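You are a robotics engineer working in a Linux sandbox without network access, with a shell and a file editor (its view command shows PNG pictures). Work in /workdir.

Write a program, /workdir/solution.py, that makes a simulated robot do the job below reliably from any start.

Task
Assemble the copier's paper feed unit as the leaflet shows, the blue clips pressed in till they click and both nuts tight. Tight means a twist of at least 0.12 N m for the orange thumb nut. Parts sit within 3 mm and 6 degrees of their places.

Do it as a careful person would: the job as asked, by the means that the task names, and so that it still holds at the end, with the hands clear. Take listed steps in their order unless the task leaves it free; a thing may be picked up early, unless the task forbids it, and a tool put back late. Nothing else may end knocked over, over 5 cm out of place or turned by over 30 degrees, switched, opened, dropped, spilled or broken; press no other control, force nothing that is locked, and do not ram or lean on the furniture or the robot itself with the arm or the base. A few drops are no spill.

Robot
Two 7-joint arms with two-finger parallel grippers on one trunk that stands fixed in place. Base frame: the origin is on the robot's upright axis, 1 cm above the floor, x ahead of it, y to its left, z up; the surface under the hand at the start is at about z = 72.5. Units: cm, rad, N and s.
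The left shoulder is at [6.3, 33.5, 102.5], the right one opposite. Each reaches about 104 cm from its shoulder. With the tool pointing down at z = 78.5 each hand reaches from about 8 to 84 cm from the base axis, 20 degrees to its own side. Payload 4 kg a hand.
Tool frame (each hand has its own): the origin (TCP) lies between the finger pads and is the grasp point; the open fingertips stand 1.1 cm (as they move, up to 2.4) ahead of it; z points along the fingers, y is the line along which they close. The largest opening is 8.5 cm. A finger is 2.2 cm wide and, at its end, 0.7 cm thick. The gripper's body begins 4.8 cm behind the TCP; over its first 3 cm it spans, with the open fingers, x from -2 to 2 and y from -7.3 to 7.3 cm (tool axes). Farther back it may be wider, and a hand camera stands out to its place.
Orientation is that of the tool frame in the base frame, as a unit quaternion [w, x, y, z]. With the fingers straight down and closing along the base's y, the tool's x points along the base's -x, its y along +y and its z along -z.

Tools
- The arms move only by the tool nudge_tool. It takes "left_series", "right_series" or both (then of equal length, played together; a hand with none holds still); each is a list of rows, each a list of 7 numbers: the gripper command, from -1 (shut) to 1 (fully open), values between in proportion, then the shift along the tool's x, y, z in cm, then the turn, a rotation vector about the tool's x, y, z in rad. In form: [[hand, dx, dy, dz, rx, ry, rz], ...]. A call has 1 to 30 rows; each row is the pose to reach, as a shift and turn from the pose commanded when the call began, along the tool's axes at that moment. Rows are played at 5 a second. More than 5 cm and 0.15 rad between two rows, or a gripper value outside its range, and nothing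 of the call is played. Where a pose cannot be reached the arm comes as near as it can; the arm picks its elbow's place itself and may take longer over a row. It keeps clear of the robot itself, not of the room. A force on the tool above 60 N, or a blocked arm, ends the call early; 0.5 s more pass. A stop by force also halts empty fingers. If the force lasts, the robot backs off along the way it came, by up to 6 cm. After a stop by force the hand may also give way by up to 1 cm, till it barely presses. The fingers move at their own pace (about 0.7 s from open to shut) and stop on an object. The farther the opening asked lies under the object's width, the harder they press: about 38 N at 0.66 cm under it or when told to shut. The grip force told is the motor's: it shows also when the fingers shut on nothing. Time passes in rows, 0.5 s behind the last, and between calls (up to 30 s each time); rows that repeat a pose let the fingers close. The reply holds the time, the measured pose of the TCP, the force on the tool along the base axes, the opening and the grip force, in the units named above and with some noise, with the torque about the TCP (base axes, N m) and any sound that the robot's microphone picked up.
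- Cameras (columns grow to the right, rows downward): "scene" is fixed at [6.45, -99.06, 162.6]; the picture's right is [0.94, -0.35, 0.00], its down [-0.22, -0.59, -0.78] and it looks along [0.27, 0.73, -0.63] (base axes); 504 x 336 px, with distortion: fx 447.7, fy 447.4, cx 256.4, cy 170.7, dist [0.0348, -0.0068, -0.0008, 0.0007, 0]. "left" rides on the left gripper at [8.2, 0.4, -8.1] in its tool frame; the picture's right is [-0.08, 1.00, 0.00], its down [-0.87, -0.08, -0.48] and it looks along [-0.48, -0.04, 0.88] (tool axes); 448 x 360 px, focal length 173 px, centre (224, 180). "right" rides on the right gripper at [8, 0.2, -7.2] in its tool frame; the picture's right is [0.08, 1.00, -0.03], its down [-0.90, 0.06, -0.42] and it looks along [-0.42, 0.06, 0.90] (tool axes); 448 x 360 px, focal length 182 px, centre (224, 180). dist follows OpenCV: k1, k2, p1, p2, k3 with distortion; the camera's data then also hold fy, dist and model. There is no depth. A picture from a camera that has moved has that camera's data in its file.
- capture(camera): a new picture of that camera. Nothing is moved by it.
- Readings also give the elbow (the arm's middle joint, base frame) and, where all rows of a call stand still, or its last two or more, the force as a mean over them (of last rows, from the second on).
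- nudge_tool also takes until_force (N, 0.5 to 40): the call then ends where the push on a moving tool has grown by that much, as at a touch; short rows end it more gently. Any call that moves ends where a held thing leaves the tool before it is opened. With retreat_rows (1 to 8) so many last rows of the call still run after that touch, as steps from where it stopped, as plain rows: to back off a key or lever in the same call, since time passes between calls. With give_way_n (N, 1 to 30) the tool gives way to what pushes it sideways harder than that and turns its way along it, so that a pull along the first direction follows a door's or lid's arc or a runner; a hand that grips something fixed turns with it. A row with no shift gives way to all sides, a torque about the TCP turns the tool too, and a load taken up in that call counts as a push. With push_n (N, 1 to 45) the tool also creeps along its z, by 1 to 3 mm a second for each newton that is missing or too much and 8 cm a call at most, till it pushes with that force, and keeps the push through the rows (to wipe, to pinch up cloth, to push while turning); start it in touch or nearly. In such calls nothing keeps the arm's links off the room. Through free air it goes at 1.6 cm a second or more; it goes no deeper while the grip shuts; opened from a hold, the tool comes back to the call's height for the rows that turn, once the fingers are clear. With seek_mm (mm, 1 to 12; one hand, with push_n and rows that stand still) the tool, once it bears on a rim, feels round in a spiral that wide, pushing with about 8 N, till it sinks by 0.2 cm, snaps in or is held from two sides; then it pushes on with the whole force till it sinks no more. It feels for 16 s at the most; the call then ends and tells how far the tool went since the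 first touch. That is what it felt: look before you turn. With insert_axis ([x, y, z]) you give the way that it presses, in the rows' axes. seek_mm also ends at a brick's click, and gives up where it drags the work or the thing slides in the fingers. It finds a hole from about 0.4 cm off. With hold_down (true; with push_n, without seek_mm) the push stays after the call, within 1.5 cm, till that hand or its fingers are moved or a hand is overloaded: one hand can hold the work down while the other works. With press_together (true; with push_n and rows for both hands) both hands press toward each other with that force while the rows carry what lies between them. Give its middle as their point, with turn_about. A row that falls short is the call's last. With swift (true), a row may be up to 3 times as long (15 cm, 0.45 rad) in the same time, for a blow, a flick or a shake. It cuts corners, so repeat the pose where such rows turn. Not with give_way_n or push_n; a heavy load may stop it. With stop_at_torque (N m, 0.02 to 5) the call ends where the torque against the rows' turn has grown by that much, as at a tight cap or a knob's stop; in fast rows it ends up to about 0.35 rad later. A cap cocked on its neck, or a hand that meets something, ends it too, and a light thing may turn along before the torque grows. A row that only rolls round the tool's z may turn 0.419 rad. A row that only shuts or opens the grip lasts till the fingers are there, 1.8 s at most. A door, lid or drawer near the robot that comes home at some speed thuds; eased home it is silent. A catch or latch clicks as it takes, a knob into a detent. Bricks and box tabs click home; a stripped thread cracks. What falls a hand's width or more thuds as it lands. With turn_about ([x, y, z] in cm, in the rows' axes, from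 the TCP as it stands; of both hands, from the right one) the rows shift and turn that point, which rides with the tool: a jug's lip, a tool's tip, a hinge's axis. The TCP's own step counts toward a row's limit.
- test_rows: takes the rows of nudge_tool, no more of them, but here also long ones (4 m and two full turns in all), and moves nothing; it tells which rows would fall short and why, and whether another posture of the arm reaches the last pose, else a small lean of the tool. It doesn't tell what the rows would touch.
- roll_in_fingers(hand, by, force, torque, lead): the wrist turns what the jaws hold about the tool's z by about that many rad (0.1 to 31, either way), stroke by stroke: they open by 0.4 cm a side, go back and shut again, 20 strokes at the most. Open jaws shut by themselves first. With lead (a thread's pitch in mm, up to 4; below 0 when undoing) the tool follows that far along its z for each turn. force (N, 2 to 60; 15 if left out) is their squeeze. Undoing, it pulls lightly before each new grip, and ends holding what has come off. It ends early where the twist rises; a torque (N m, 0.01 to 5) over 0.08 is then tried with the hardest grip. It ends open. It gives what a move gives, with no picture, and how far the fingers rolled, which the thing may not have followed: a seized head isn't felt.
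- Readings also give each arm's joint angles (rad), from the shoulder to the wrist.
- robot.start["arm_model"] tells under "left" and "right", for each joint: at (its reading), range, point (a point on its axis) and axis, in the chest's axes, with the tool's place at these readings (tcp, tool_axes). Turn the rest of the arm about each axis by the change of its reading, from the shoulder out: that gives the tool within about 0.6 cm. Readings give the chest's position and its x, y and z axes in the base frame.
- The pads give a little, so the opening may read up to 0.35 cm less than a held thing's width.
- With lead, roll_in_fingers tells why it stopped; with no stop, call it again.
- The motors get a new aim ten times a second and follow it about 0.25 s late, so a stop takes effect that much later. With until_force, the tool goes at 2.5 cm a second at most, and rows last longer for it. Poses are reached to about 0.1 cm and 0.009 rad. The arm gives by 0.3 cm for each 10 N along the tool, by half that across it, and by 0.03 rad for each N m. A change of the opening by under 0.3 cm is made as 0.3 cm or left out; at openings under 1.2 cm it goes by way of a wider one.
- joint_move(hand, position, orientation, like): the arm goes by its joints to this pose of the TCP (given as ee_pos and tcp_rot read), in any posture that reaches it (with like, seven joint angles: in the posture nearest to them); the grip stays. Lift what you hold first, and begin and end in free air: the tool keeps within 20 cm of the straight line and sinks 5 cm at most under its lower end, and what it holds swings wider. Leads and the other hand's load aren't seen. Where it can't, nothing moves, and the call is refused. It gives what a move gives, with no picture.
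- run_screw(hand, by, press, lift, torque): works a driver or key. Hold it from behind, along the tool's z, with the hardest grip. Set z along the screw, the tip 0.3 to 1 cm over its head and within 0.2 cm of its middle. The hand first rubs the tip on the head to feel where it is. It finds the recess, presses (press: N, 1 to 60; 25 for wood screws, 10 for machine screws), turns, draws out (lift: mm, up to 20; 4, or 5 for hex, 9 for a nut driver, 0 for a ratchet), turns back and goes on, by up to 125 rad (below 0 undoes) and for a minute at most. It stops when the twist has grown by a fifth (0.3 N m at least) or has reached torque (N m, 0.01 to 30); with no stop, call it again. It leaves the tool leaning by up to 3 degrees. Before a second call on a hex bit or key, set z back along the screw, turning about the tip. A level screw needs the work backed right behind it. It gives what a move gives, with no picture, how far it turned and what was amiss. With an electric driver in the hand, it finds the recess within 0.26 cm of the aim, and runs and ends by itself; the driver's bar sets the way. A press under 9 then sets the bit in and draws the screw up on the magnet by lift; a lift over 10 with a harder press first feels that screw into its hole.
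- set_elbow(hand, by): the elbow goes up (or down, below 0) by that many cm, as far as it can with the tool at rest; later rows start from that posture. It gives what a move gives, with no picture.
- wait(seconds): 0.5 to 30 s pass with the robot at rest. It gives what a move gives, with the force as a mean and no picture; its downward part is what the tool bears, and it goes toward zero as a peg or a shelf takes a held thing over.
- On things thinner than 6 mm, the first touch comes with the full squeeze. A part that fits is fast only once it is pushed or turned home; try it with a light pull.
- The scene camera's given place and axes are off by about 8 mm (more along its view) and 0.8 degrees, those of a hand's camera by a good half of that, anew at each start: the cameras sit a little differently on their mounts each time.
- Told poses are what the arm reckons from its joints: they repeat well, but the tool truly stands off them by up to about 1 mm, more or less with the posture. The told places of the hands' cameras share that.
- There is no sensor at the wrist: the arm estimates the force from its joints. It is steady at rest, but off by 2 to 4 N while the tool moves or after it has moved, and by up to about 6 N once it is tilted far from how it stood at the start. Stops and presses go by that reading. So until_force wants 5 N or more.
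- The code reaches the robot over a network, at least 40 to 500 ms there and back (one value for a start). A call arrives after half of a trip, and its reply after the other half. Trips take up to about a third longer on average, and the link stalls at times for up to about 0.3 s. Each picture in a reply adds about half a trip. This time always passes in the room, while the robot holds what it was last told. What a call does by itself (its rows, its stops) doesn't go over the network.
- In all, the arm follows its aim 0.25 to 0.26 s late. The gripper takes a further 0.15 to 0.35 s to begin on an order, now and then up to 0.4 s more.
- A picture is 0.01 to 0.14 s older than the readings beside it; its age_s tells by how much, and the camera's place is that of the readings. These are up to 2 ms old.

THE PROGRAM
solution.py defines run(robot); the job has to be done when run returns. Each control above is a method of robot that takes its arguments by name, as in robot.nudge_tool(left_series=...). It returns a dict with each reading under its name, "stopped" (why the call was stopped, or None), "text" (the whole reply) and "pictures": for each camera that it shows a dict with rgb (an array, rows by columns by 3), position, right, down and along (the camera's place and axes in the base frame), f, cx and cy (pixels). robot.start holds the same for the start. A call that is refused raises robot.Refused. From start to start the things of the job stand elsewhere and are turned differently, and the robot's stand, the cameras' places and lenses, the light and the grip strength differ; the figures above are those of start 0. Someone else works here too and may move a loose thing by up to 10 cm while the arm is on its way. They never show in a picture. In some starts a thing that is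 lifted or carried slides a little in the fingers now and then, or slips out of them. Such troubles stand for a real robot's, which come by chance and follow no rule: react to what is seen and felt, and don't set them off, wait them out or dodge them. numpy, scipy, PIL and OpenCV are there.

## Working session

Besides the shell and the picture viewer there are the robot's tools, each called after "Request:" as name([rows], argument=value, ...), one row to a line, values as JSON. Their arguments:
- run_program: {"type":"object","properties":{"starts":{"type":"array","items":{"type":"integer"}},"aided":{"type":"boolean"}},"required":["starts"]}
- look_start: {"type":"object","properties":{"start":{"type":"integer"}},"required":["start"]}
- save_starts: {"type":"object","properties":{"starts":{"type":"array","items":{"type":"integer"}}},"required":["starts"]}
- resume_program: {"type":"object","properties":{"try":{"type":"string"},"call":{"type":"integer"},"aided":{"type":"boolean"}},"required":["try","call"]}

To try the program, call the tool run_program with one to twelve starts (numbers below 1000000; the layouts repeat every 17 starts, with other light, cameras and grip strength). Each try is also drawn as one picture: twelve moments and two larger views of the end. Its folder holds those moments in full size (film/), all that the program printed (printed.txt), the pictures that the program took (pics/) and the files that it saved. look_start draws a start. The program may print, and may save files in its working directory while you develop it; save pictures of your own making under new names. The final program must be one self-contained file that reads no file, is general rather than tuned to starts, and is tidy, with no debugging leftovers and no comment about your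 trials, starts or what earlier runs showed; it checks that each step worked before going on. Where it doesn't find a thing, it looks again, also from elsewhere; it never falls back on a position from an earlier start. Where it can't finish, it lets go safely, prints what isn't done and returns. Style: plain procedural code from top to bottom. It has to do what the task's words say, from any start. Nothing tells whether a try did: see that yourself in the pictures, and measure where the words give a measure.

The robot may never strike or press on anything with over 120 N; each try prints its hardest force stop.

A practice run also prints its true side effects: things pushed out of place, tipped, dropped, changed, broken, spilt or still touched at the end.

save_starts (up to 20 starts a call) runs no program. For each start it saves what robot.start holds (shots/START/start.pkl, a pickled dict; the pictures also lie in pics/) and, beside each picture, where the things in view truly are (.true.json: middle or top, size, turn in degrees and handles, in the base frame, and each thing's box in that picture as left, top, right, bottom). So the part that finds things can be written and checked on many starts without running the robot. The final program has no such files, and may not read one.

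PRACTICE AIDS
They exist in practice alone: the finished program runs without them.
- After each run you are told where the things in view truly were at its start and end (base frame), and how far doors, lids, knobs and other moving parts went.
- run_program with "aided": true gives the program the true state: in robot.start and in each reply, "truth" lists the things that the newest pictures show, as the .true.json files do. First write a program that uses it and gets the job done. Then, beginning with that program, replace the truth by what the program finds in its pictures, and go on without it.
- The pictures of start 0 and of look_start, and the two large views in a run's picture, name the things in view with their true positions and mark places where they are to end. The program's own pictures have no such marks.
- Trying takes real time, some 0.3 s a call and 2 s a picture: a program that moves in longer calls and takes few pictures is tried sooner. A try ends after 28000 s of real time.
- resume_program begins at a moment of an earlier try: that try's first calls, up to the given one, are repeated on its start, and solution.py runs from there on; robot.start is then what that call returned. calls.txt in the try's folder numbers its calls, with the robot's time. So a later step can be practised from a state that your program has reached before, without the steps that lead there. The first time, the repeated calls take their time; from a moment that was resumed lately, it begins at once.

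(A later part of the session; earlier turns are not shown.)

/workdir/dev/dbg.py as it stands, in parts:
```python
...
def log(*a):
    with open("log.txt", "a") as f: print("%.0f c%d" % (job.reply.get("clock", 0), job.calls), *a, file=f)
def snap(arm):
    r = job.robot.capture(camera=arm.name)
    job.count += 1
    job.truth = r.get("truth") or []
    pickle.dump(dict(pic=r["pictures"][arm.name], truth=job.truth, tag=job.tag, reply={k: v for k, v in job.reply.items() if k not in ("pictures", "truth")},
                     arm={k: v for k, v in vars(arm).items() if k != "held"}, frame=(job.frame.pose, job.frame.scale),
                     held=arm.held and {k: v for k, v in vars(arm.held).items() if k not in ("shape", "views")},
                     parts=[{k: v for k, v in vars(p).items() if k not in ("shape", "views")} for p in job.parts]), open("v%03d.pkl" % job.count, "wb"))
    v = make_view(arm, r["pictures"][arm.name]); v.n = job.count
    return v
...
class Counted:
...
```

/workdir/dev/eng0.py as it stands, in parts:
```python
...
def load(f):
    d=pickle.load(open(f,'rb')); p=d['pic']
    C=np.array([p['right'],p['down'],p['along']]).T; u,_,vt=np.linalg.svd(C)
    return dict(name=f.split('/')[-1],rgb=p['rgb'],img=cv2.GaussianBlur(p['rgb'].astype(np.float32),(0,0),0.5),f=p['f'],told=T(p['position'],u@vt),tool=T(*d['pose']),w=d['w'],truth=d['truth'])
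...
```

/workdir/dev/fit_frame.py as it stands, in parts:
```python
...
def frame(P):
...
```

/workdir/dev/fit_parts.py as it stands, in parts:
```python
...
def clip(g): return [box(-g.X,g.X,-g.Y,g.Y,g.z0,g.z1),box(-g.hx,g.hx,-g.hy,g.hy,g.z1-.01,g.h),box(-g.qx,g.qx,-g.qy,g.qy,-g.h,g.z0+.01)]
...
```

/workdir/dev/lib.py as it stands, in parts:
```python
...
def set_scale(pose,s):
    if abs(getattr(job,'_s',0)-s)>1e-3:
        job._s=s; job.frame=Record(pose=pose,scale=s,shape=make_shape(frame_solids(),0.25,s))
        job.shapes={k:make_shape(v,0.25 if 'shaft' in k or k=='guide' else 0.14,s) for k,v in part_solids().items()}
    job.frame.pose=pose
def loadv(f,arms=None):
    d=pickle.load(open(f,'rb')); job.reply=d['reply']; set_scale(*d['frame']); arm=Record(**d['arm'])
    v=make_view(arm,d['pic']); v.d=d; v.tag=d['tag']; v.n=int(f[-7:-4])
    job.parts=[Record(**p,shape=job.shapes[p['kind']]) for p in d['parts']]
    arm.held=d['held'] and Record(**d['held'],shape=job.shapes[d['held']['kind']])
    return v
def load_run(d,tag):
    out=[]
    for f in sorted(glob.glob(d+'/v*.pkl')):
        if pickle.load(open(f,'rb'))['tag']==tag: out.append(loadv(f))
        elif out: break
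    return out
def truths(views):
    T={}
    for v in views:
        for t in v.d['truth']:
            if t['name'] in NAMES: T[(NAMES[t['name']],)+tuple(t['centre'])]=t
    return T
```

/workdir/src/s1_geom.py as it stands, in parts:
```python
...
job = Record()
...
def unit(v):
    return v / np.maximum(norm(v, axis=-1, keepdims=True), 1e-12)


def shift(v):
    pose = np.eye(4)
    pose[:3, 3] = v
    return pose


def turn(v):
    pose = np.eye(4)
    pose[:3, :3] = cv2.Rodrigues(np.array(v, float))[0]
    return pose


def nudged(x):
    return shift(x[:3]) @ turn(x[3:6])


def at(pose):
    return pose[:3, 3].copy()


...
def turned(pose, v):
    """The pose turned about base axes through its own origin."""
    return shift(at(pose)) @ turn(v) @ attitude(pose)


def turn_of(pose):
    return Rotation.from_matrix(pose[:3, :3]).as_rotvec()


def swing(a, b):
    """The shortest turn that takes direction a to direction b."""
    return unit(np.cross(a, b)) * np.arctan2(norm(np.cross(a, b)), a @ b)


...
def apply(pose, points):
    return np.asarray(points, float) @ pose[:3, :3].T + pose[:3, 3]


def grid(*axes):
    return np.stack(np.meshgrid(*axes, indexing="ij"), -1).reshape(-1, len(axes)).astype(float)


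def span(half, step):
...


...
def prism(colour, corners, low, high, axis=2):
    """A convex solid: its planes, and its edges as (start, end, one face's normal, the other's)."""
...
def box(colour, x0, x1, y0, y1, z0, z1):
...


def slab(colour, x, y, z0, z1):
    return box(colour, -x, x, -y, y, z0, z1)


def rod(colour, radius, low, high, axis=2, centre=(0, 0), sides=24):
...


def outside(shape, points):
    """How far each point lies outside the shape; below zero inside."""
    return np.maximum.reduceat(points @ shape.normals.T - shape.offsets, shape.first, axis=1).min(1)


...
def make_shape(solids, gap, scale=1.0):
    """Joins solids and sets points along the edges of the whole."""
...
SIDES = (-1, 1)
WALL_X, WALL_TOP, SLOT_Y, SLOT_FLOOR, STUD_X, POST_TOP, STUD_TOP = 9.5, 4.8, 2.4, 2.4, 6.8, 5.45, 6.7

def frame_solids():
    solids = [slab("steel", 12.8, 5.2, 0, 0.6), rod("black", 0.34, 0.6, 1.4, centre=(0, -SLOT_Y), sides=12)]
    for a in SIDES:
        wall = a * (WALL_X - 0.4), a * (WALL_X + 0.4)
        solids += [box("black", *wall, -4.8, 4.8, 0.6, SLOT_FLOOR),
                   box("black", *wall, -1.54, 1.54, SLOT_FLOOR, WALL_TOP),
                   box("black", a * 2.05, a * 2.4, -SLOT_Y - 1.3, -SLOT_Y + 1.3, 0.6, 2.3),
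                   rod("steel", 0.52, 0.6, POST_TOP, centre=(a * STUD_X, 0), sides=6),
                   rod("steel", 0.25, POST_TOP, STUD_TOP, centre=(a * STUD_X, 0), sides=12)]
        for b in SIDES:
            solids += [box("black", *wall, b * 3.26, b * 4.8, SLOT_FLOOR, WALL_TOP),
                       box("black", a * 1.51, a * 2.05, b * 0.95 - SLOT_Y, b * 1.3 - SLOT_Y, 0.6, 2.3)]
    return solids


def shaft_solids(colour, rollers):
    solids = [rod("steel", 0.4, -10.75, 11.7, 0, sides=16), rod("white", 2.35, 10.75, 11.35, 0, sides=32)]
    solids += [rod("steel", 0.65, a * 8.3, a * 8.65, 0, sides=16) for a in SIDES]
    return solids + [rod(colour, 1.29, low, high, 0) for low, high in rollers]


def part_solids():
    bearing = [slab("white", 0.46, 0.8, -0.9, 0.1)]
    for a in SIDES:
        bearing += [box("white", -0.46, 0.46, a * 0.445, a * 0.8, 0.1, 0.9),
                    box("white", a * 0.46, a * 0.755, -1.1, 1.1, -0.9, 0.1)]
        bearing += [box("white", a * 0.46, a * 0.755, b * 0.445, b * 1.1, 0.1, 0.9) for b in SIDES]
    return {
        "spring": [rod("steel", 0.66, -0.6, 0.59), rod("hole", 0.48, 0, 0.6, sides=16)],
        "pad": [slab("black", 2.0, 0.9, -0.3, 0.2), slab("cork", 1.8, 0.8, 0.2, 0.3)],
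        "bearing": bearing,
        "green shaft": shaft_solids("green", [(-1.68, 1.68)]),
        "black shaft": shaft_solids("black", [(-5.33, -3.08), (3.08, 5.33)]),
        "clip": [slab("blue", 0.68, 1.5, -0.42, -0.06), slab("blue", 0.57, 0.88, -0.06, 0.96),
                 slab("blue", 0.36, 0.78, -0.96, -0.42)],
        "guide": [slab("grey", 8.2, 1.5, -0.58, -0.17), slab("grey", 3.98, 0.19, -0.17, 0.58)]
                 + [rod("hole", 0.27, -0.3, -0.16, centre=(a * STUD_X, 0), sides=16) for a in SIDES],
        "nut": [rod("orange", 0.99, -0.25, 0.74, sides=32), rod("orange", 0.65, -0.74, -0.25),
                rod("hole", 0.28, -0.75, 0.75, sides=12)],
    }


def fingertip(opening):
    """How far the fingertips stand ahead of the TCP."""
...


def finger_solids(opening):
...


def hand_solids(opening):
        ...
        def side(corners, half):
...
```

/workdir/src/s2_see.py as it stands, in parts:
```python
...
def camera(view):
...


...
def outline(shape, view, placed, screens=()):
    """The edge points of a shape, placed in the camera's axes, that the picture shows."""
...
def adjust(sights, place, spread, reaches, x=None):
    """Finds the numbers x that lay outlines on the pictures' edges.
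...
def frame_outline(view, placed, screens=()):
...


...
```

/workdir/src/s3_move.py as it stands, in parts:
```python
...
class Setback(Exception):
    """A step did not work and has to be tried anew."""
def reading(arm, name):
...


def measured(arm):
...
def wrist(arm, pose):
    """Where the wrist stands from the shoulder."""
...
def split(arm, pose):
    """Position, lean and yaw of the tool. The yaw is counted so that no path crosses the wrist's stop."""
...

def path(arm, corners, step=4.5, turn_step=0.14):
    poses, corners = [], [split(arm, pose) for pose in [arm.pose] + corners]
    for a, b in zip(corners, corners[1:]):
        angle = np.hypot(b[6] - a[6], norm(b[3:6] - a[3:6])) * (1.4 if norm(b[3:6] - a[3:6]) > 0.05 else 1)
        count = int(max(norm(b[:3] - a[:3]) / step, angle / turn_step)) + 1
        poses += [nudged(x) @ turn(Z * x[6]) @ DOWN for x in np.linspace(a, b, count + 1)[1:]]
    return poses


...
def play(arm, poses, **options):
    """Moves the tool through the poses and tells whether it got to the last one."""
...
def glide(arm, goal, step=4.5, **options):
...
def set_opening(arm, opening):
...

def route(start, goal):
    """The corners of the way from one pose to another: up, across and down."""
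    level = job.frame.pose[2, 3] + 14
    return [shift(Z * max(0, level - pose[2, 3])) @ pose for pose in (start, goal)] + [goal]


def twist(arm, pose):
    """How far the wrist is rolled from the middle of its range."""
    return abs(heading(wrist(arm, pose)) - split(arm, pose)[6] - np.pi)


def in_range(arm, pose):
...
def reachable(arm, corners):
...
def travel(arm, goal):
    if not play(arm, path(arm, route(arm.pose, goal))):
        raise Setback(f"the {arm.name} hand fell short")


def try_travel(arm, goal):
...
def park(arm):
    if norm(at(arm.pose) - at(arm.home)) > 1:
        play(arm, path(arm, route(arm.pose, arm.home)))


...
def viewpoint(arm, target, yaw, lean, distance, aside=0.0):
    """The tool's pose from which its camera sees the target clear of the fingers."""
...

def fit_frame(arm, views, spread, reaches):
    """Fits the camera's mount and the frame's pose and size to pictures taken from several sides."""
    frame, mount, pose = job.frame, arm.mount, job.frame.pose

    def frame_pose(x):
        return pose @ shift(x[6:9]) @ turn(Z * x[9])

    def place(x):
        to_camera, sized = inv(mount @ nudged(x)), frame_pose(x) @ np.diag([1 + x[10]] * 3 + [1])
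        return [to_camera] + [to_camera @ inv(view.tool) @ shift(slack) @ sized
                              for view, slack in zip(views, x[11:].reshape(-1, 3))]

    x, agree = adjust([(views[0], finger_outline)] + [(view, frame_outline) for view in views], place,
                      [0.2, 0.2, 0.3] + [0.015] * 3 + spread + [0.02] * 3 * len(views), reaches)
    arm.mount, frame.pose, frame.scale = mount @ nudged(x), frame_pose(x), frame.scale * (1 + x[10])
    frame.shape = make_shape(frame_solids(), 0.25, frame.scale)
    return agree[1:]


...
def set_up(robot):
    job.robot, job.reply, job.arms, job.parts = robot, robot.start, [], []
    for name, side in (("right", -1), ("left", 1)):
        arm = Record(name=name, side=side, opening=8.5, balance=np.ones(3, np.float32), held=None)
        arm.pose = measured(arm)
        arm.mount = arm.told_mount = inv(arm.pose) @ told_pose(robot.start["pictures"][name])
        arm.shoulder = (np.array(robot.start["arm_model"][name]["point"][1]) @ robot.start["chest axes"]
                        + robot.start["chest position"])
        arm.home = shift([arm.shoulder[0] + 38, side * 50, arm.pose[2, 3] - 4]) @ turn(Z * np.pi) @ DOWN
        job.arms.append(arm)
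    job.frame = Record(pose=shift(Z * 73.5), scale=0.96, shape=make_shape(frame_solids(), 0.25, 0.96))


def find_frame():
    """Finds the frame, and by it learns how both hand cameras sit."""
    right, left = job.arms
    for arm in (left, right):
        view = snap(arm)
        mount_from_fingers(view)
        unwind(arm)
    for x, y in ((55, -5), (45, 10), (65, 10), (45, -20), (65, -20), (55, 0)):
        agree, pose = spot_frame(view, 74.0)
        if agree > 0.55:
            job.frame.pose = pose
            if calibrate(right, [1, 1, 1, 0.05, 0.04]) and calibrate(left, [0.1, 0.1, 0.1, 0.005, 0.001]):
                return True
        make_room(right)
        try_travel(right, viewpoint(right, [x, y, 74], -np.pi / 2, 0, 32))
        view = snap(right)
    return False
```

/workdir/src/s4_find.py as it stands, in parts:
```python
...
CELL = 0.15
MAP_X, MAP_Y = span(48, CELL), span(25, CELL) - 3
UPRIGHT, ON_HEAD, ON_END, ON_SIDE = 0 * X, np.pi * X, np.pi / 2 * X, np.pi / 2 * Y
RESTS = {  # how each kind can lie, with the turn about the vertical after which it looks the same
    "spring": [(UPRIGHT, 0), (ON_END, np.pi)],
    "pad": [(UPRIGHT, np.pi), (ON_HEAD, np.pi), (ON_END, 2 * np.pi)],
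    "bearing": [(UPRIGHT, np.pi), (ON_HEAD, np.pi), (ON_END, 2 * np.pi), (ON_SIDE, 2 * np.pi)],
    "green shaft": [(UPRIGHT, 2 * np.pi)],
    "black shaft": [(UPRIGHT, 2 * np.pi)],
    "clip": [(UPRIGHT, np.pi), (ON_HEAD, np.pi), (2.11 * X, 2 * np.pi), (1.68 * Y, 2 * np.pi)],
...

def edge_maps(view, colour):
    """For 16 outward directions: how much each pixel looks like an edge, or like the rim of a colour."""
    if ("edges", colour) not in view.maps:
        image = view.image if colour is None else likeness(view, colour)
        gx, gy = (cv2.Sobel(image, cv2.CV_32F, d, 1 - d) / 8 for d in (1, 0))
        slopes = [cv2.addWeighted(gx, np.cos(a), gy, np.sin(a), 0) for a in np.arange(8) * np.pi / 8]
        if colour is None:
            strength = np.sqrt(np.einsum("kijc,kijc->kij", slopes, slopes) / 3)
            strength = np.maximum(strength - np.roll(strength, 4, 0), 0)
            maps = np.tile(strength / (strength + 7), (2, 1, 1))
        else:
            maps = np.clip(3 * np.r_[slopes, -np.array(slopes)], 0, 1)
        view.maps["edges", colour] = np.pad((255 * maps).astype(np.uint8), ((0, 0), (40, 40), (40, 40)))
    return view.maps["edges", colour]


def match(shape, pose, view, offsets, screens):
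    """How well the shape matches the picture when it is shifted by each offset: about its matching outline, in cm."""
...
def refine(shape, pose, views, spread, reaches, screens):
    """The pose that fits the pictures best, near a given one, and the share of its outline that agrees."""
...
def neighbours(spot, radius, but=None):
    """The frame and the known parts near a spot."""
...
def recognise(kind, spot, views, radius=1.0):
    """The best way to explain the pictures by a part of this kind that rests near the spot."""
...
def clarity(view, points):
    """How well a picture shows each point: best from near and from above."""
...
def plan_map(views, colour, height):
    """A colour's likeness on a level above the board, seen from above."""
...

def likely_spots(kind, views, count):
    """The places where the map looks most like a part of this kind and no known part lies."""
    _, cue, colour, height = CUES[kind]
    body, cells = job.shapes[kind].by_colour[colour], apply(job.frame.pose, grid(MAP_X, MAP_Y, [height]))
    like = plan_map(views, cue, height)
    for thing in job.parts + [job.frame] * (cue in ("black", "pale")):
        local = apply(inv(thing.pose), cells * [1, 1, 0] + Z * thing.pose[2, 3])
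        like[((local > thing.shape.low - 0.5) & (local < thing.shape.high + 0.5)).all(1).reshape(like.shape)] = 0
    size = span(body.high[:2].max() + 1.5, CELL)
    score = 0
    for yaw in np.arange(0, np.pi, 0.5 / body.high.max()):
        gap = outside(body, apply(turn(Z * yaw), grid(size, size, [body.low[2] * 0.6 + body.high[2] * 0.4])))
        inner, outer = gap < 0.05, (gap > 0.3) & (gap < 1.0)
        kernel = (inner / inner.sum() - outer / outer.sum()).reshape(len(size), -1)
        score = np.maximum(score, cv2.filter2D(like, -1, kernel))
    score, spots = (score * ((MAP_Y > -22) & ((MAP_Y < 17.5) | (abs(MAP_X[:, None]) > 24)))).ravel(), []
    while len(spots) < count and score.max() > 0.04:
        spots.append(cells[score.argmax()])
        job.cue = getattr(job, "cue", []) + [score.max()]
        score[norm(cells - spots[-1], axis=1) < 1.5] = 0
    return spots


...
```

```bash
cd /workdir && python - <<'EOF'
p='/workdir/src/s1_geom.py'; t=open(p).read()
t=t.replace('''def outside(shape, points):''','''def hole(radius, face, centre=(0, 0)):
    return rod("hole", radius, face * 1.01, face * 1.02, centre=centre, sides=16)


def outside(shape, points):''')
t=t.replace('''rod("steel", 0.66, -0.6, 0.59), rod("hole", 0.48, 0, 0.6, sides=16)]''','''rod("steel", 0.66, -0.6, 0.6), hole(0.48, 0.6), hole(0.48, -0.6)]''')
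t=t.replace('''[rod("hole", 0.27, -0.3, -0.16, centre=(a * STUD_X, 0), sides=16) for a in SIDES]''','''[hole(0.27, -0.16, (a * STUD_X, 0)) for a in SIDES]''')
t=t.replace('''rod("hole", 0.28, -0.75, 0.75, sides=12)]''','''hole(0.28, 0.74), hole(0.28, -0.74)]''')
t=t.replace('''def shaft_solids(''','''def fixture_solids():
    """The wooden blocks, rests and strips on the board."""
    solids = [box("wood", -4.2, -3.8, -11.2, -10.8, 0, 0.9), box("wood", 2.8, 5.2, -11.6, -10.4, 0, 0.8)]
    solids += [box("wood", x - 0.5, x + 0.5, 0.7, 3.3, 0, 0.9) for x in (-29, -21)]
    for a in SIDES:
        solids += [box("wood", -6, 6, a * 5.2, a * 5.9, 0, 0.5), box("wood", a * 12.8, a * 13.6, -3, 3, 0, 0.5)]
        solids += [box("wood", a * (x - 0.4), a * (x + 0.4), 8.2, 10.8, 0, 3.2) for x in (19.5, 34)]
        solids += [box("wood", a * (x - 0.7), a * (x + 0.7), y - 0.25, y + 0.25, 0, 0.5)
                   for x in (18.5, 24) for y in (-3.8, -6.25)]
    return solids


def room_solids():
    """The board, the table and the leaflet on its stand."""
    return [box("wood", -40, 40, -18.4, 15.5, -3, 0), slab("wood", 90, 60, -30, -0.6),
            prism("white", [(18, -1), (38.5, 29), (48, -1)], -26.5, 26.5, 0)]


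def shaft_solids(''')
t+='''def arm_solids(opening, lens):
    """The gripper with its camera and the wrist behind it."""
    return hand_solids(opening) + [
        box("black", -5.3, -2, -2, 2, -12, -8.2), box("white", 0, 8, -4.6, 4.6, -18, -12.5),
        box("black", 3, lens[0] + 2.4, lens[1] - 1.6, lens[1] + 1.6, -12.5, lens[2] + 0.3),
        rod("white", 5.0, -36, -13, sides=8)]


'''
open(p,'w').write(t)

p='/workdir/src/s4_find.py'; t=open(p).read()
a=t.index('RESTS = {'); b=t.index('def edge_maps(')
t=t[:a]+'''RESTS = {  # how each kind can lie, best first, with the turn about the vertical after which it looks the same
    "spring": [(UPRIGHT, 0), (ON_END, np.pi)],
    "pad": [(UPRIGHT, np.pi), (ON_END, 2 * np.pi), (ON_HEAD, np.pi)],
    "bearing": [(UPRIGHT, np.pi), (ON_END, 2 * np.pi), (ON_SIDE, 2 * np.pi), (ON_HEAD, np.pi)],
    "green shaft": [(UPRIGHT, 2 * np.pi)],
    "black shaft": [(UPRIGHT, 2 * np.pi)],
    "clip": [(UPRIGHT, np.pi), (1.68 * Y, 2 * np.pi), (ON_HEAD, np.pi), (2.11 * X, 2 * np.pi)],
    "guide": [(UPRIGHT, np.pi)],
    "nut": [(UPRIGHT, 0), (ON_END, 2 * np.pi), (ON_HEAD, 0)],
}
CUES = {  # what gives a kind away from above: a likeness, the solids that have it and their height; the least match
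    "green shaft": ("green", "green", 3.0, 6.0),
    "black shaft": ("black", "black", 3.0, 6.0),
    "guide": ("pale", "grey", 1.2, 15.0),
    "clip": ("blue", "blue", 0.8, 0.8),
    "nut": ("orange", "orange", 1.0, 1.2),
    "pad": ("warm", "cork", 1.3, 6.0),
    "bearing": ("glint", "white", 1.3, 2.8),
    "spring": ("glint", "steel", 0.8, 1.0),
}


'''+t[b:]
a=t.index('def likely_spots(')
t=t[:a]+'''def covers(thing, spots, margin):
    """Which spots lie over or under a thing."""
    corners = apply(inv(job.frame.pose) @ thing.pose, thing.shape.corners)[:, :2].astype(np.float32)
    middle, size, angle = cv2.minAreaRect(corners)
    local = apply(turn(-Z * np.radians(angle)) @ inv(job.frame.pose @ shift([*middle, 0])), spots)
    return (abs(local[:, :2]) < np.array(size) / 2 + margin).all(1)


def likely_spots(kind, views, count):
    """The places where the map looks most like a part of this kind and no known part lies."""
    cue, colour, height, _ = CUES[kind]
    body, cells = job.shapes[kind].by_colour[colour], apply(job.frame.pose, grid(MAP_X, MAP_Y, [height]))
    like = plan_map(views, cue, height)
    for thing in job.parts + [job.frame] * (cue in ("black", "pale", "glint")):
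        like[covers(thing, cells, 0.5).reshape(like.shape)] = 0
    if cue == "glint":
        dull = np.maximum(plan_map(views, "pale", height), plan_map(views, "black", height))
        like *= 1 - cv2.dilate(cv2.morphologyEx(dull, cv2.MORPH_OPEN, np.ones((31, 1))), np.ones((3, 3)))
    size = span(body.high[:2].max() + 1.5, CELL)
    score = 0
    for yaw in np.arange(0, np.pi, 0.5 / body.high.max()):
        gap = outside(body, apply(turn(Z * yaw), grid(size, size, [body.low[2] * 0.7 + body.high[2] * 0.3])))
        inner, outer = gap < 0.05, (gap > 0.3) & (gap < 1.0)
        kernel = (inner / inner.sum() - outer / outer.sum()).reshape(len(size), -1)
        score = np.maximum(score, cv2.filter2D(like, -1, kernel))
    score, spots = (score * ((MAP_Y > -24) & ((MAP_Y < 18) | (abs(MAP_X[:, None]) > 24)))).ravel(), []
    while len(spots) < count and score.max() > 0.04:
        spots.append(cells[score.argmax()])
        score[norm(cells - spots[-1], axis=1) < max(1.5, body.high.max() + 0.3)] = 0
    return spots


def take_stock(views):
    """Adds to the known parts those that are missing and show in the pictures."""
    for kind, (_, _, _, least) in CUES.items():
        missing = len(SEATS[kind]) - sum(part.kind == kind for part in job.parts)
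        found = [recognise(kind, spot, sorted(views, key=lambda view: -clarity(view, spot[None])[0])[:3])
                 for spot in (likely_spots(kind, views, missing + 2) if missing else [])]
        for part in sorted(found, key=lambda part: -part.score):
            if missing and part.score > least and not any(covers(p, [at(part.pose)], 0)[0] for p in job.parts):
                job.parts.append(part)
                missing -= 1


def look_at(arm, target, distance, asides=(0.0,), lean=0.0):
    """Pictures of a place, taken from the first side that the hand can reach; none if there is no such side."""
    make_room(arm)
    arm.opening = 8.5
    for more, yaw in product((0, -0.25, 0.25, -0.5, 0.5), (np.pi, arm.side * np.pi / 2, -arm.side * np.pi / 2, 0)):
        poses = [viewpoint(arm, target, yaw, lean + more, distance, aside) for aside in asides]
        if all(in_range(arm, pose) and hand_fits(arm, pose, 8.5, 0.8) for pose in poses) and try_travel(arm, poses[0]):
            return [snap(arm)] + [snap(arm) for pose in poses[1:] if try_travel(arm, pose)]
    return []


def survey():
    views = []
    for arm in job.arms[::-1]:
        for x, rows in ((7, (-17, -3, 11)), (21, (11, -3, -17)), (35, (-17, -3, 11))):
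            for y in rows:
                views += look_at(arm, apply(job.frame.pose, [-arm.side * x, y, 0]), 22)
    take_stock(views)


def nearest_arms(spot):
    return sorted(job.arms, key=lambda arm: norm(spot - arm.shoulder))


def inspect(part):
    """Looks closely at a loose part. Gives it as it lies now, or None if it is no longer there."""
    for arm in nearest_arms(at(part.pose)):
        distance = 16 + 0.3 * part.shape.high.max()
        views = look_at(arm, at(part.pose), distance, (-0.2, 0.2)) or look_at(arm, at(part.pose), 21, (-0.2, 0.2))
        if views:
            break
    job.parts = [other for other in job.parts if other is not part]
    seen = views and recognise(part.kind, at(part.pose), views)
    if seen and seen.score > CUES[part.kind][3]:
        job.parts.append(seen)
        return seen


'''
open(p,'w').write(t)

p='/workdir/src/s3_move.py'; t=open(p).read()
a=t.index('def route(start, goal):'); b=t.index('def twist(')
t=t[:a]+'''def gap_between(shape, pose, thing):
    """About how far a placed shape is from a thing, up to 2 cm."""
    gap = 2.0
    for a, b, across in ((shape, thing.shape, inv(thing.pose) @ pose), (thing.shape, shape, inv(pose) @ thing.pose)):
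        points = apply(across, a.points)
        points = points[((points > b.low - 2) & (points < b.high + 2)).all(1)]
        gap = min(gap, outside(b, points).min()) if len(points) else gap
    return gap


def fits(shape, pose, margin, but=None):
    """Whether a placed shape keeps clear of everything; loose things and fixtures get more room."""
    return all(gap_between(shape, pose, thing) > margin + 0.15 * (thing.seat is None)
               for thing in [job.room, job.frame, job.fixtures] + job.parts if thing is not but)


def hand_fits(arm, pose, opening, margin, but=None):
    opening = round(opening, 1)
    if opening not in arm.shapes:
        arm.shapes[opening] = make_shape(arm_solids(opening, at(arm.told_mount)), 0.8)
        arm.shapes[opening].points = np.r_[arm.shapes[opening].points, arm.shapes[opening].corners]
    return fits(arm.shapes[opening], pose, margin, but or arm.held)


def route(arm, goal):
    """The corners of the way to a pose: up, across as low as is clear, and down."""
    for level in job.frame.pose[2, 3] + np.array([6, 8, 10, 12, 14, 18, 22]):
        corners = [shift(Z * max(0, level - pose[2, 3])) @ pose for pose in (arm.pose, goal)]
        if all(hand_fits(arm, pose, arm.opening, 0.7)
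               and (not arm.held or fits(arm.held.shape, pose @ arm.in_hand, 0.7, arm.held))
               for pose in path(arm, corners[1:], 2, start=corners[0])):
            break
    return [pose for pose, end in zip(corners, (arm.pose, goal)) if pose[2, 3] > end[2, 3]] + [goal]


'''+t[b:]
t=t.replace('route(arm.pose, goal)','route(arm, goal)').replace('route(arm.pose, arm.home)','route(arm, arm.home)')
t=t.replace('''def path(arm, corners, step=4.5, turn_step=0.14):
    poses, corners = [], [split(arm, pose) for pose in [arm.pose] + corners]''','''def path(arm, corners, step=4.5, turn_step=0.14, start=None):
    poses, corners = [], [split(arm, pose) for pose in [arm.pose if start is None else start] + corners]''')
t=t.replace('''    return reachable(arm, route(arm, goal)) and play(arm, path(arm, route(arm, goal)))''','''    corners = route(arm, goal)
    return reachable(arm, corners) and play(arm, path(arm, corners))''')
t=t.replace('''    arm.mount, frame.pose, frame.scale = mount @ nudged(x), frame_pose(x), frame.scale * (1 + x[10])
    frame.shape = make_shape(frame_solids(), 0.25, frame.scale)
''','''    arm.mount = mount @ nudged(x)
    set_frame(frame_pose(x), job.scale * (1 + x[10]))
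''').replace("frame, mount, pose = job.frame, arm.mount, job.frame.pose","mount, pose = arm.mount, job.frame.pose")
t=t.replace('''def fit_frame(''','''def set_frame(pose, scale):
    job.scale = scale
    job.frame = Record(pose=pose, seat=pose, shape=make_shape(frame_solids(), 0.25, scale))
    job.room = Record(pose=pose, seat=pose, shape=make_shape(room_solids(), 4, scale))
    job.fixtures = Record(pose=pose, seat=None, shape=make_shape(fixture_solids(), 0.5, scale))


def fit_frame(''')
t=t.replace('''    job.frame = Record(pose=shift(Z * 73.5), scale=0.96, shape=make_shape(frame_solids(), 0.25, 0.96))''','''    set_frame(shift([-40, 0, 80]), 0.96)''')
t=t.replace("            job.frame.pose = pose\n","            set_frame(pose, 0.96)\n").replace("held=None)","held=None, shapes={})")
t=t.replace('''[0.1, 0.1, 0.1, 0.005, 0.001]):
''','''[0.1, 0.1, 0.1, 0.005, 0.0003]):
                job.shapes = {kind: make_shape(solids, 0.25 if kind in LONG else 0.14, job.scale)
                              for kind, solids in part_solids().items()}
''')
open(p,'w').write(t)
p='/workdir/src/s1_geom.py'; t=open(p).read()
t=t.replace('''

def frame_solids():''','''SLOTS = [(a * WALL_X, b * SLOT_Y) for a in SIDES for b in SIDES]
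SEATS = {  # where the parts go, in the leaflet's order
    "spring": [(0, -SLOT_Y, 1.2)],
    "pad": [(0, -SLOT_Y, 2.1)],
    "bearing": [(x, y, 3.3) for x, y in SLOTS],
    "green shaft": [(0, -SLOT_Y, 3.8)],
    "black shaft": [(0, SLOT_Y, 3.8)],
    "clip": [(x, y, 5.22) for x, y in SLOTS],
    "guide": [(0, 0, 6.03)],
    "nut": [(a * STUD_X, 0, 6.6) for a in SIDES],
}
LONG, ROUND = ("green shaft", "black shaft", "guide"), ("spring", "nut")


def frame_solids():''',1)
open(p,'w').write(t)
EOF
cat > src/s5_plan.py <<'EOF'
# ---------------------------------------------------------------- choosing a grip

PINCHES = {  # closing axis, width, the point between the pads, how far the tips may go past it; the first is for fitting
    "spring": [(Y, 1.32, (0, 0, 0.15), 0.55)],
    "pad": [(Y, 1.8, (0, 0, 0), 0.45), (X, 4.0, (0, 0, 0), 0.45)],
    "bearing": [(X, 1.51, (0, 0, 0.2), 0.6), (Y, 2.2, (0, 0, 0.2), 0.6), (Z, 1.8, (0, 0, 0), 0.4)],
    "green shaft": [(Y, 2.58, (0.4, 0, 0), 0.8)],
    "black shaft": [(Y, 0.8, (1.0, 0, 0), 0.7)],
    "clip": [(Y, 1.76, (0, 0, 0.65), 0.65), (Y, 3.0, (0, 0, -0.24), 0.4), (X, 1.36, (0, 0, -0.24), 0.4),
             (Z, 1.92, (0, 0, 0), 0.4)],
    "guide": [(Y, 0.38, (0, 0, 0.35), 0.42), (Y, 3.0, (0, 0, -0.3), 0.4)],
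    "nut": [(Y, 1.98, (0, 0, 0.3), 0.5)],
}
HOVER = 5.0


def symmetries(kind):
    if kind in ROUND:
        return [turn(Z * k * np.pi / 6) for k in range(12)]
    if "shaft" in kind:
        return [turn(X * roll) for roll in (0, -0.2, 0.2, -0.4, 0.4)]
    return [np.eye(4), turn(Z * np.pi)]


def lean_of(pose):
    return np.arccos(np.clip(-pose[2, 2], -1, 1))


def backed(pose, distance):
    return pose @ shift(-Z * distance)


def grips(part, pinches, leans):
    """The ways to take a part as it lies: for each, the tool's pose in the part's axes with the tips at the point."""
    found = []
    for (axis, width, point, depth), same in product(pinches, symmetries(part.kind)):
        axis, down = same[:3, :3] @ axis, -part.pose[2, :3]
        for sign, lean in product(SIDES if "shaft" in part.kind or axis[2] else [1], leans):
            if abs(axis @ down) < 0.45:
                pose, along = shift(job.scale * np.array(point)), unit(down - axis * (axis @ down))
                pose[:3, :3] = np.c_[np.cross(sign * axis, along), sign * axis, along]
                if along[2] < -0.9 and "shaft" not in part.kind:
                    pose = turned(pose, swing(along, -Z))
                pose = backed(pose @ turn(Y * lean), fingertip(width * job.scale))
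                found.append(Record(pose=pose, width=width * job.scale, depth=depth * job.scale))
    return found


def plan_move(part, targets, pinches, leans):
    """The easiest hand and grip that take a part to one of the targets, each given as (pose, cost); or None."""
    options = []
    for arm, grip in product(job.arms, grips(part, pinches, leans)):
        if in_range(arm, part.pose @ grip.pose):
            for (target, cost), same in product(targets, symmetries(part.kind)):
                ends = part.pose @ grip.pose, target @ same @ grip.pose
                if lean_of(ends[1]) < 1.1 and in_range(arm, ends[1]):
                    cost += sum(effort(arm, pose) for pose in ends) + 0.1 * norm(turn_of(inv(ends[0]) @ ends[1]))
                    options.append((cost, arm, grip, target, same))
    tests, takes = 0, {}
    for _, arm, grip, target, same in sorted(options, key=lambda option: option[0]):
        for depth, aside, spare in product(np.arange(grip.depth, 0.1, -0.12), (0, -0.3, 0.3), (1.0, 0.5)):
            pose, key = grip.pose @ shift([aside, 0, depth]), (arm.name, id(grip), depth, aside, spare)
            start, end = part.pose @ pose, target @ same @ pose
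            if key not in takes:
                takes[key] = (hand_fits(arm, start, grip.width + spare, 0.1, part)
                              and gap_between(make_shape(finger_solids(grip.width + 0.1), 0.4), start, part) > 0.04
                              and hand_fits(arm, backed(start, HOVER), 8.5, 0.5))
            if takes[key] and hand_fits(arm, end, grip.width + 0.6, 0.1, part):
                corners = [shift(Z * 7) @ start, start, shift(Z * 7) @ start, shift(Z * 5) @ end, end]
                make_room(arm)
                if reachable(arm, corners):
                    return Record(arm=arm, part=part, grip=pose, width=grip.width, spare=spare, target=target @ same)
                tests += 1
                break
        if tests > 12:
            return None


def effort(arm, pose):
    """How awkward a pose is for an arm."""
    stretch = norm(wrist(arm, pose))
    return (2 * lean_of(pose) + max(twist(arm, pose) - 2.0, 0) + 0.02 * stretch
            + 0.15 * max(stretch - 68, 30 - stretch, 0))


def rest_of(part):
    """Which of its kind's ways of lying a part is nearest to."""
    return int(np.argmax([max((turn(rest) @ same)[2, :3] @ part.pose[2, :3] for same in symmetries(part.kind))
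                          for rest, _ in RESTS[part.kind]]))


def free_places(part, rest):
    """Poses, with their costs, in which the part would lie that way on a clear patch of the board."""
    spots = apply(job.frame.pose, grid(span(33, 1), np.arange(-14, 12), [0.4]))
    room = np.min([outside(thing.shape, apply(inv(thing.pose), spots))
                   for thing in [job.frame, job.fixtures] + job.parts if thing is not part], 0)
    handy = np.mean([arm.shoulder for arm in job.arms], 0) + 40 * X
    cost = (0.5 * np.maximum(5 - room, 0) + 0.02 * norm(spots - at(part.pose), axis=1)
            + 0.03 * norm((spots - handy)[:, :2], axis=1) + 100 * (room < part.shape.high.max() + 0.5))
    height = -apply(turn(rest), part.shape.corners)[:, 2].min() - 0.4
    places = []
    for _ in range(4):
        spot = spots[cost.argmin()]
        places += [(shift(spot + Z * height) @ turn(Z * yaw) @ turn(rest), cost.min())
                   for yaw in np.arange(8) * np.pi / 4 if cost.min() < 100]
        cost[norm(spots - spot, axis=1) < 8] = 200
    return places


def plan_regrasp(part):
    """A move that sets the part down nearer to upright, else where it is easier to take."""
    rests = [rest for rest, _ in RESTS[part.kind]]
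    for rest in rests[:rest_of(part)]:
        plan = plan_move(part, free_places(part, rest), PINCHES[part.kind], (-1.0, -0.9, 0.9, 1.0))
        if plan:
            return plan
    places = [(pose, cost + 2 * pose[0, 2]) for pose, cost in free_places(part, rests[rest_of(part)])]
    return plan_move(part, places, PINCHES[part.kind], (0, -0.25, 0.25, -0.5, 0.5, -0.75, 0.75))


EOF
cat > src/s6_job.py <<'EOF'
# ---------------------------------------------------------------- taking and fitting a part

ENTRY = {"spring": 0.8, "pad": 0.5, "bearing": 2.4, "green shaft": 0.8, "black shaft": 0.8, "clip": 0.54,
         "guide": 1.25, "nut": 0.84}


def pick(plan):
    arm, part = plan.arm, plan.part
    arm.opening = 8.5
    travel(arm, backed(part.pose @ plan.grip, HOVER))
    view, screens = snap(arm), neighbours(at(part.pose), 4, part)
    pose, agree = refine(part.shape, part.pose, [view], [0.15, 0.15, 0.01, 0.003, 0.003, 0.02], [3, 2, 1.5], screens)
    log("hover", view.n, at(pose) - at(part.pose), agree, match(part.shape, pose, view, np.zeros((1, 3)), screens))
    if agree < 0.45:
        raise Setback(f"the {part.kind} has moved")
    part.pose, arm.opening = pose, plan.width + plan.spare
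    grasp = pose @ plan.grip
    play(arm, [arm.pose] + path(arm, [backed(grasp, 2)], 1.5))
    if not glide(arm, grasp, 0.5, until_force=8):
        glide(arm, backed(grasp, HOVER))
        raise Setback(f"the fingers met something on the way to the {part.kind}")
    width = set_opening(arm, plan.width - 0.7)
    log("grip", width, plan.width, at(inv(grasp) @ measured(arm)), reading(arm, "wrist_force"))
    if abs(width - plan.width + 0.1) > 0.3:
        set_opening(arm, plan.width + plan.spare)
        glide(arm, backed(grasp, HOVER))
        raise Setback(f"the fingers missed the {part.kind}")
    arm.held, arm.in_hand, arm.width = part, shift(at(inv(measured(arm)) @ grasp) * [1, 0, 1]) @ inv(plan.grip), width
    glide(arm, shift(Z * 2.5) @ arm.pose, 1.0)


def check_hold(arm):
    """Measures how the part sits in the fingers, and gives the picture."""
    part = arm.held
    if abs(reading(arm, "gripper_width") - arm.width) > 0.2:
        raise Setback(f"the {part.kind} slipped out")
    view = snap(arm)

    def moved(x):
        return shift(x[:3]) @ turned(arm.in_hand, x[3:])

    x, agree = adjust([(view, lambda view, placed: outline(part.shape, view, placed))],
                      lambda x: [inv(arm.mount) @ moved(x)], [0.08, 0.03, 0.08, 0.01, 0.05, 0.01], [4, 3, 2, 1.5])
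    log("hold", view.n, x, agree)
    arm.in_hand = moved(x)
    part.pose = view.tool @ arm.in_hand
    return view


def frame_shift(view, spot):
    """How the frame near a spot is moved in this picture against where it was thought to be."""
    def moved(x):
        return shift(spot) @ nudged(x) @ shift(-spot)

    screens = neighbours(at(job.frame.pose), 12, job.frame)
    x, agree = adjust([(view, lambda view, placed: frame_outline(view, placed, screens))],
                      lambda x: [inv(camera(view)) @ moved(x) @ job.frame.pose], [0.1] * 3 + [0.003] * 3, [3, 2, 1.5])
    log("frame", x, agree)
    return moved(x)


def aim(arm, target):
    """The tool's pose that puts the held part at the target, by a new picture of both."""
    view = check_hold(arm)
    return frame_shift(view, at(target)) @ target @ inv(arm.in_hand)


def let_go(arm):
    arm.held.pose, arm.held = measured(arm) @ arm.in_hand, None
    set_opening(arm, arm.width + 0.7)
    glide(arm, backed(arm.pose, 4), 1.0)


def set_down(plan):
    arm = plan.arm
    travel(arm, shift(Z * 2) @ plan.target @ inv(arm.in_hand))
    check_hold(arm)
    goal = plan.target @ inv(arm.in_hand)
    glide(arm, shift(Z * 0.4) @ goal, 1.0)
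    glide(arm, shift(-Z * 0.3) @ goal, 0.1, until_force=5)
    log("down", at(measured(arm)) - at(goal))
    let_go(arm)


def fit_part(plan):
    arm, part = plan.arm, plan.part
    entry = ENTRY[part.kind] * job.scale
    travel(arm, shift(Z * (entry + 2.0)) @ plan.target @ inv(arm.in_hand))
    glide(arm, shift(Z * (entry + 0.35)) @ aim(arm, plan.target), 0.5, until_force=8)
    goal = aim(arm, plan.target)
    checkpoint("over")
    glide(arm, shift(Z * (entry + 0.2)) @ goal)
    log("above", at(measured(arm)) - at(goal), turn_of(measured(arm) @ inv(goal)))
    glide(arm, shift(-Z * 0.2) @ goal, 0.12, until_force=6)
    log("lowered", at(measured(arm)) - at(goal), reading(arm, "wrist_force"))
    if measured(arm)[2, 3] - goal[2, 3] > entry - 0.15:
        play(arm, [arm.pose] * 2, push_n=10, seek_mm=2)
        log("seek", at(measured(arm)) - at(goal), job.reply["text"][:0], job.reply["stopped"])
    if part.kind == "clip":
        play(arm, [arm.pose] * 10, push_n=40)
        log("push", at(measured(arm)) - at(goal), job.reply["text"])
    if part.kind == "nut":
        job.reply = job.robot.roll_in_fingers(hand=arm.name, by=31, torque=0.14, lead=0.8)
        log("roll", at(measured(arm)) - at(goal), job.reply["text"])
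        arm.pose = measured(arm)
    let_go(arm)
    part.seat = plan.target
    view = snap(arm)
    pose, agree = refine(part.shape, part.pose, [view], [0.1, 0.1, 0.1, 0.03, 0.03, 0.03], [3, 2, 1.5], neighbours(at(part.pose), 12, part))
    log("after", view.n, at(pose) - at(plan.target), agree, [(t["centre"], t["yaw"], t["tilt"]) for t in job.truth if norm(t["centre"] - at(plan.target)) < 1.2], at(plan.target))


def open_seats(kind):
    seats = [job.frame.pose @ shift(job.scale * np.array(place)) for place in SEATS[kind]]
    taken = [at(part.seat) for part in job.parts if part.seat is not None]
    return [seat for seat in seats if all(norm(at(seat) - place) > 0.1 for place in taken)]


def advance(kind):
    """Does one move toward fitting a part of this kind."""
    loose = [part for part in job.parts if part.kind == kind and part.seat is None]
    if not loose:
        survey()
        return
    part = inspect(loose[-1])
    if not part:
        raise Setback(f"the {kind} is not where it was")
    log("inspect", kind, job.count, apply(inv(job.frame.pose), at(part.pose)), rest_of(part), part.score, part.agree)
    plan = rest_of(part) == 0 and plan_move(part, [(seat, 0) for seat in open_seats(kind)], PINCHES[kind][:1], [0])
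    finish = fit_part if plan else set_down
    plan = plan or plan_regrasp(part)
    if not plan:
        raise Setback(f"no hand can take the {kind}")
    log("plan", plan.arm.name, finish.__name__, plan.width, at(plan.grip), split(plan.arm, part.pose @ plan.grip), split(plan.arm, plan.target @ plan.grip))
    pick(plan)
    finish(plan)


def assemble():
    for kind in SEATS:
        for _ in range(4 * len(SEATS[kind])):
            if not open_seats(kind):
                break
            checkpoint(kind)
            try:
                advance(kind)
            except Setback as setback:
                log("SETBACK", setback)
                for arm in job.arms:
                    arm.held = None
        if open_seats(kind):
            return kind
EOF
python - <<'EOF'
p='/workdir/dev/dbg.py'; t=open(p).read()
t=t.replace('if k != "held"}, frame=(job.frame.pose, job.frame.scale)','if k not in ("held", "shapes")}, frame=(job.frame.pose, job.scale)')
t=t.replace('''print("%.0f c%d" % (job.reply.get("clock", 0), job.calls), *a, file=f)''','''print("%.0f c%d" % (job.reply.get("clock", 0), job.calls), *[round(float(x), 2) if isinstance(x, (float, np.floating)) else x for x in a], file=f)''')
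t+='''
def checkpoint(tag):
    job.tag = tag
    for a in job.arms: keep = a.shapes
    shapes = [a.shapes for a in job.arms]
    for a in job.arms: a.shapes = {}
    pickle.dump({k: v for k, v in vars(job).items() if k not in ("robot", "reply")}, open("ck%d.pkl" % job.calls, "wb"))
    for a, s in zip(job.arms, shapes): a.shapes = s
    log("==", tag, "cpu", round(time.process_time()))
def restore(robot, path):
    vars(job).update(pickle.load(open(path, "rb"))); job.robot, job.reply = Counted(robot), robot.start
    if "left_ee_pos" not in job.reply: job.reply = job.robot.wait(seconds=0.5)
'''
open(p,'w').write(t)
p='/workdir/dev/lib.py'; t=open(p).read()
t=t.replace('''job._s=s; job.frame=Record(pose=pose,scale=s,shape=make_shape(frame_solids(),0.25,s))''','job._s=s; set_frame(pose,s)').replace("    job.frame.pose=pose\n","    job.frame.pose=job.room.pose=job.fixtures.pose=pose\n").replace("arm=Record(**d['arm'])","arm=Record(**d['arm'],shapes={})")
t+="def log(*a): print(*a)\n"
open(p,'w').write(t)
EOF
cat > dev/x2.py <<'EOF'
def run(robot):
    set_up(Counted(robot))
    job.tag = "cal"
    find_frame()
    checkpoint("survey")
    survey()
    log([(p.kind[:3], round(float(p.score), 1)) for p in job.parts])
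    print(assemble())
EOF
cat > dev/t_plan.py <<'EOF'
from lib import *
class R:
    Refused=KeyError
    def test_rows(s,**k): return dict(text='')
def make_room(a): pass
for d in sys.argv[1:]:
    V=load_run(d,'survey'); T=truths(V); job.parts=[]; t=time.time(); take_stock(V); job.robot=R(); job.arms=[V[-1].arm,V[0].arm]
    print(d,len(job.parts),time.time()-t)
    for p in job.parts:
        mid=apply(p.pose,(p.shape.low+p.shape.high)/2); e=min([norm(mid-k[1:]) for k in T if k[0]==p.kind],default=99); t=time.time()
        plan=rest_of(p)==0 and plan_move(p,[(s,0) for s in open_seats(p.kind)],PINCHES[p.kind][:1],[0]); how='direct' if plan else 'regrasp'
        plan=plan or plan_regrasp(p)
        print(' ',p.kind,'e%.2f s%.1f'%(e,p.score),rest_of(p),how,plan and (plan.arm.name,round(float(plan.width),2),at(inv(plan.grip)).round(2).tolist(),'%.2f %.2f'%(lean_of(p.pose@plan.grip),lean_of(plan.target@plan.grip))),'%.1fs'%(time.time()-t))
EOF
cd dev; python t_plan.py ../runs/009_start*
```

```text
../runs/009_start0 15 24.77481245994568Traceback (most recent call last):
  File "/workdir/dev/t_plan.py", line 11, in <module>
    plan=rest_of(p)==0 and plan_move(p,[(s,0) for s in open_seats(p.kind)],PINCHES[p.kind][:1],[0]); how='direct' if plan else 'regrasp'
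                           ~~~~~~~~~^^^^^^^^^^^^^^^^^^^^^^^^^^^^^^^^^^^^^^^^^^^^^^^^^^^^^^^^^^^^^^^
  File "/workdir/src/s5_plan.py", line 70, in plan_move
    make_room(arm)
    ~~~~~~~~~^^^^^
  File "/workdir/src/s3_move.py", line 145, in make_room
    park(other)
    ~~~~^^^^^^^
  File "/workdir/src/s3_move.py", line 139, in park
    play(arm, path(arm, route(arm, arm.home)))
    ~~~~^^^^^^^^^^^^^^^^^^^^^^^^^^^^^^^^^^^^^^
  File "/workdir/src/s3_move.py", line 47, in play
    job.reply = job.robot.nudge_tool(**series(arm, batch), **options)
                ^^^^^^^^^^^^^^^^^^^^
AttributeError: 'R' object has no attribute 'nudge_tool'
```

```bash
cd /workdir/dev; sed -i 's/^def make_room(a): pass/import lib; lib.make_room=lambda a:0/' t_plan.py; python t_plan.py ../runs/009_start0 > /tmp/o1 & python t_plan.py ../runs/009_start13 ../runs/009_start8; wait; cat /tmp/o1
```

```text
../runs/009_start13 15 24.08900737762451
  green shaft e0.06 s12.4 0 direct ('left', 2.38, [-0.37, 0.0, 1.68], '0.22 0.00') 0.1s
  black shaft e0.08 s16.0 0 direct ('right', 0.74, [0.92, 0.0, 1.8], '0.01 0.20') 0.1s
  guide e0.07 s31.7 0 direct ('left', 0.35, [-0.0, 0.0, 2.37], '0.04 0.00') 0.1s
  clip e0.04 s3.4 1 regrasp ('right', 1.77, [0.0, 0.0, 2.19], '0.11 0.11') 0.9s
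  clip e0.08 s3.4 0 direct ('right', 1.62, [-0.0, 0.0, 2.44], '0.01 0.00') 0.0s
  clip e0.09 s2.3 1 regrasp ('left', 2.77, [-0.22, 0.0, 2.05], '0.00 0.02') 0.9s
  clip e0.15 s1.7 1 regrasp ('right', 2.77, [-0.5, 0.0, 2.18], '0.50 0.50') 0.6s
  nut e0.08 s3.5 0 direct ('right', 1.83, [0.0, -0.0, 2.26], '0.01 0.00') 0.1s
  nut e0.08 s3.0 0 direct ('right', 1.83, [0.0, -0.0, 2.26], '0.00 0.00') 0.1s
  pad e0.09 s9.4 0 direct ('right', 1.66, [-0.0, -0.0, 2.03], '0.01 0.00') 0.0s
  bearing e0.09 s6.4 0 regrasp ('right', 2.03, [-0.05, -0.0, 2.06], '0.25 0.25') 0.4s
  bearing e0.09 s5.9 0 direct ('left', 1.39, [-0.0, 0.0, 2.08], '0.01 0.00') 0.1s
  bearing e0.08 s5.5 0 direct ('right', 1.39, [-0.0, -0.0, 2.08], '0.00 0.00') 0.0s
  bearing e0.08 s4.4 0 direct ('left', 1.39, [0.0, -0.0, 2.08], '0.00 0.00') 0.1s
  spring e0.16 s2.2 0 direct ('left', 1.22, [0.0, -0.0, 2.2], '0.02 0.00') 0.1s
../runs/009_start8 15 25.43643307685852
  green shaft e0.06 s14.2 0 direct ('left', 2.47, [-0.38, -0.0, 1.65], '0.03 0.01') 0.1s
  black shaft e0.07 s13.4 0 direct ('right', 0.77, [0.96, 0.0, 1.78], '0.01 0.00') 0.1s
  guide e0.10 s39.1 0 direct ('left', 0.36, [-0.0, 0.0, 2.37], '0.02 0.00') 0.0s
  clip e0.04 s3.9 1 regrasp ('left', 2.87, [-0.23, 0.0, 2.03], '0.01 0.00') 1.4s
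  clip e0.04 s3.8 1 regrasp ('left', 1.84, [0.0, 0.0, 2.18], '0.10 0.11') 1.7s
  clip e0.12 s3.2 1 regrasp ('right', 2.87, [-0.23, 0.0, 2.03], '0.01 0.01') 1.1s
  clip e0.02 s3.0 1 regrasp ('right', 2.87, [0.23, 0.0, 2.02], '0.01 0.01') 0.9s
  nut e0.03 s2.8 0 direct ('right', 1.9, [-0.0, -0.0, 2.25], '0.01 0.00') 0.2s
  nut e0.05 s2.7 0 direct ('right', 1.9, [0.0, 0.0, 2.25], '0.02 0.00') 0.1s
  pad e0.07 s10.7 0 direct ('right', 1.72, [-0.0, 0.0, 2.01], '0.03 0.00') 0.0s
  bearing e0.07 s7.5 0 direct ('right', 1.45, [0.0, -0.0, 2.07], '0.00 0.00') 0.0s
  bearing e0.09 s7.3 2 regrasp ('right', 2.11, [0.49, 0.0, 1.85], '0.01 0.01') 1.1s
  bearing e0.07 s7.3 0 direct ('right', 1.45, [-0.0, -0.0, 2.07], '0.01 0.00') 0.0s
  bearing e0.06 s6.2 0 direct ('left', 1.45, [0.3, -0.0, 2.07], '0.01 0.00') 0.0s
  spring e0.09 s2.6 0 direct ('right', 1.26, [0.0, -0.0, 2.07], '0.01 0.00') 1.3s
../runs/009_start0 15 26.03215003013611
  green shaft e0.09 s11.4 0 direct ('left', 2.5, [-0.39, -0.0, 1.64], '0.02 0.00') 0.1s
  black shaft e0.12 s17.4 0 direct ('right', 0.77, [0.97, 0.0, 1.77], '0.00 0.00') 0.1s
  guide e0.30 s32.6 0 direct ('left', 0.37, [0.0, 0.0, 2.37], '0.03 0.00') 0.0s
  clip e0.10 s4.4 1 regrasp ('left', 2.91, [-0.23, 0.0, 2.02], '0.02 0.01') 1.2s
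  clip e0.09 s4.0 1 regrasp ('left', 2.91, [-0.23, 0.0, 2.02], '0.01 0.01') 1.5s
  clip e0.14 s3.7 1 regrasp ('left', 2.91, [-0.23, 0.0, 2.01], '0.00 0.03') 1.4s
  clip e0.09 s3.7 1 regrasp ('right', 2.91, [-0.23, 0.0, 2.02], '0.02 0.00') 1.1s
  nut e0.18 s3.9 0 direct ('left', 1.92, [0.0, 0.0, 2.36], '0.01 0.00') 0.2s
  nut e0.13 s3.1 0 direct ('right', 1.92, [0.0, 0.0, 2.24], '0.02 0.00') 0.2s
  pad e0.12 s12.0 0 direct ('right', 1.74, [0.0, 0.0, 2.01], '0.01 0.00') 0.0s
  bearing e0.09 s7.5 0 direct ('right', 1.46, [-0.0, 0.0, 2.06], '0.00 0.00') 0.0s
  bearing e0.12 s6.2 0 direct ('left', 1.46, [0.0, 0.0, 2.06], '0.02 0.00') 0.0s
  bearing e0.08 s6.1 0 direct ('right', 1.46, [0.0, -0.0, 2.06], '0.01 0.00') 0.0s
  bearing e0.09 s5.1 0 direct ('right', 1.46, [-0.0, 0.0, 2.06], '0.01 0.00') 0.0s
  spring e0.05 s3.3 0 direct ('left', 1.28, [0.0, -0.0, 2.06], '0.02 0.00') 0.5s
```

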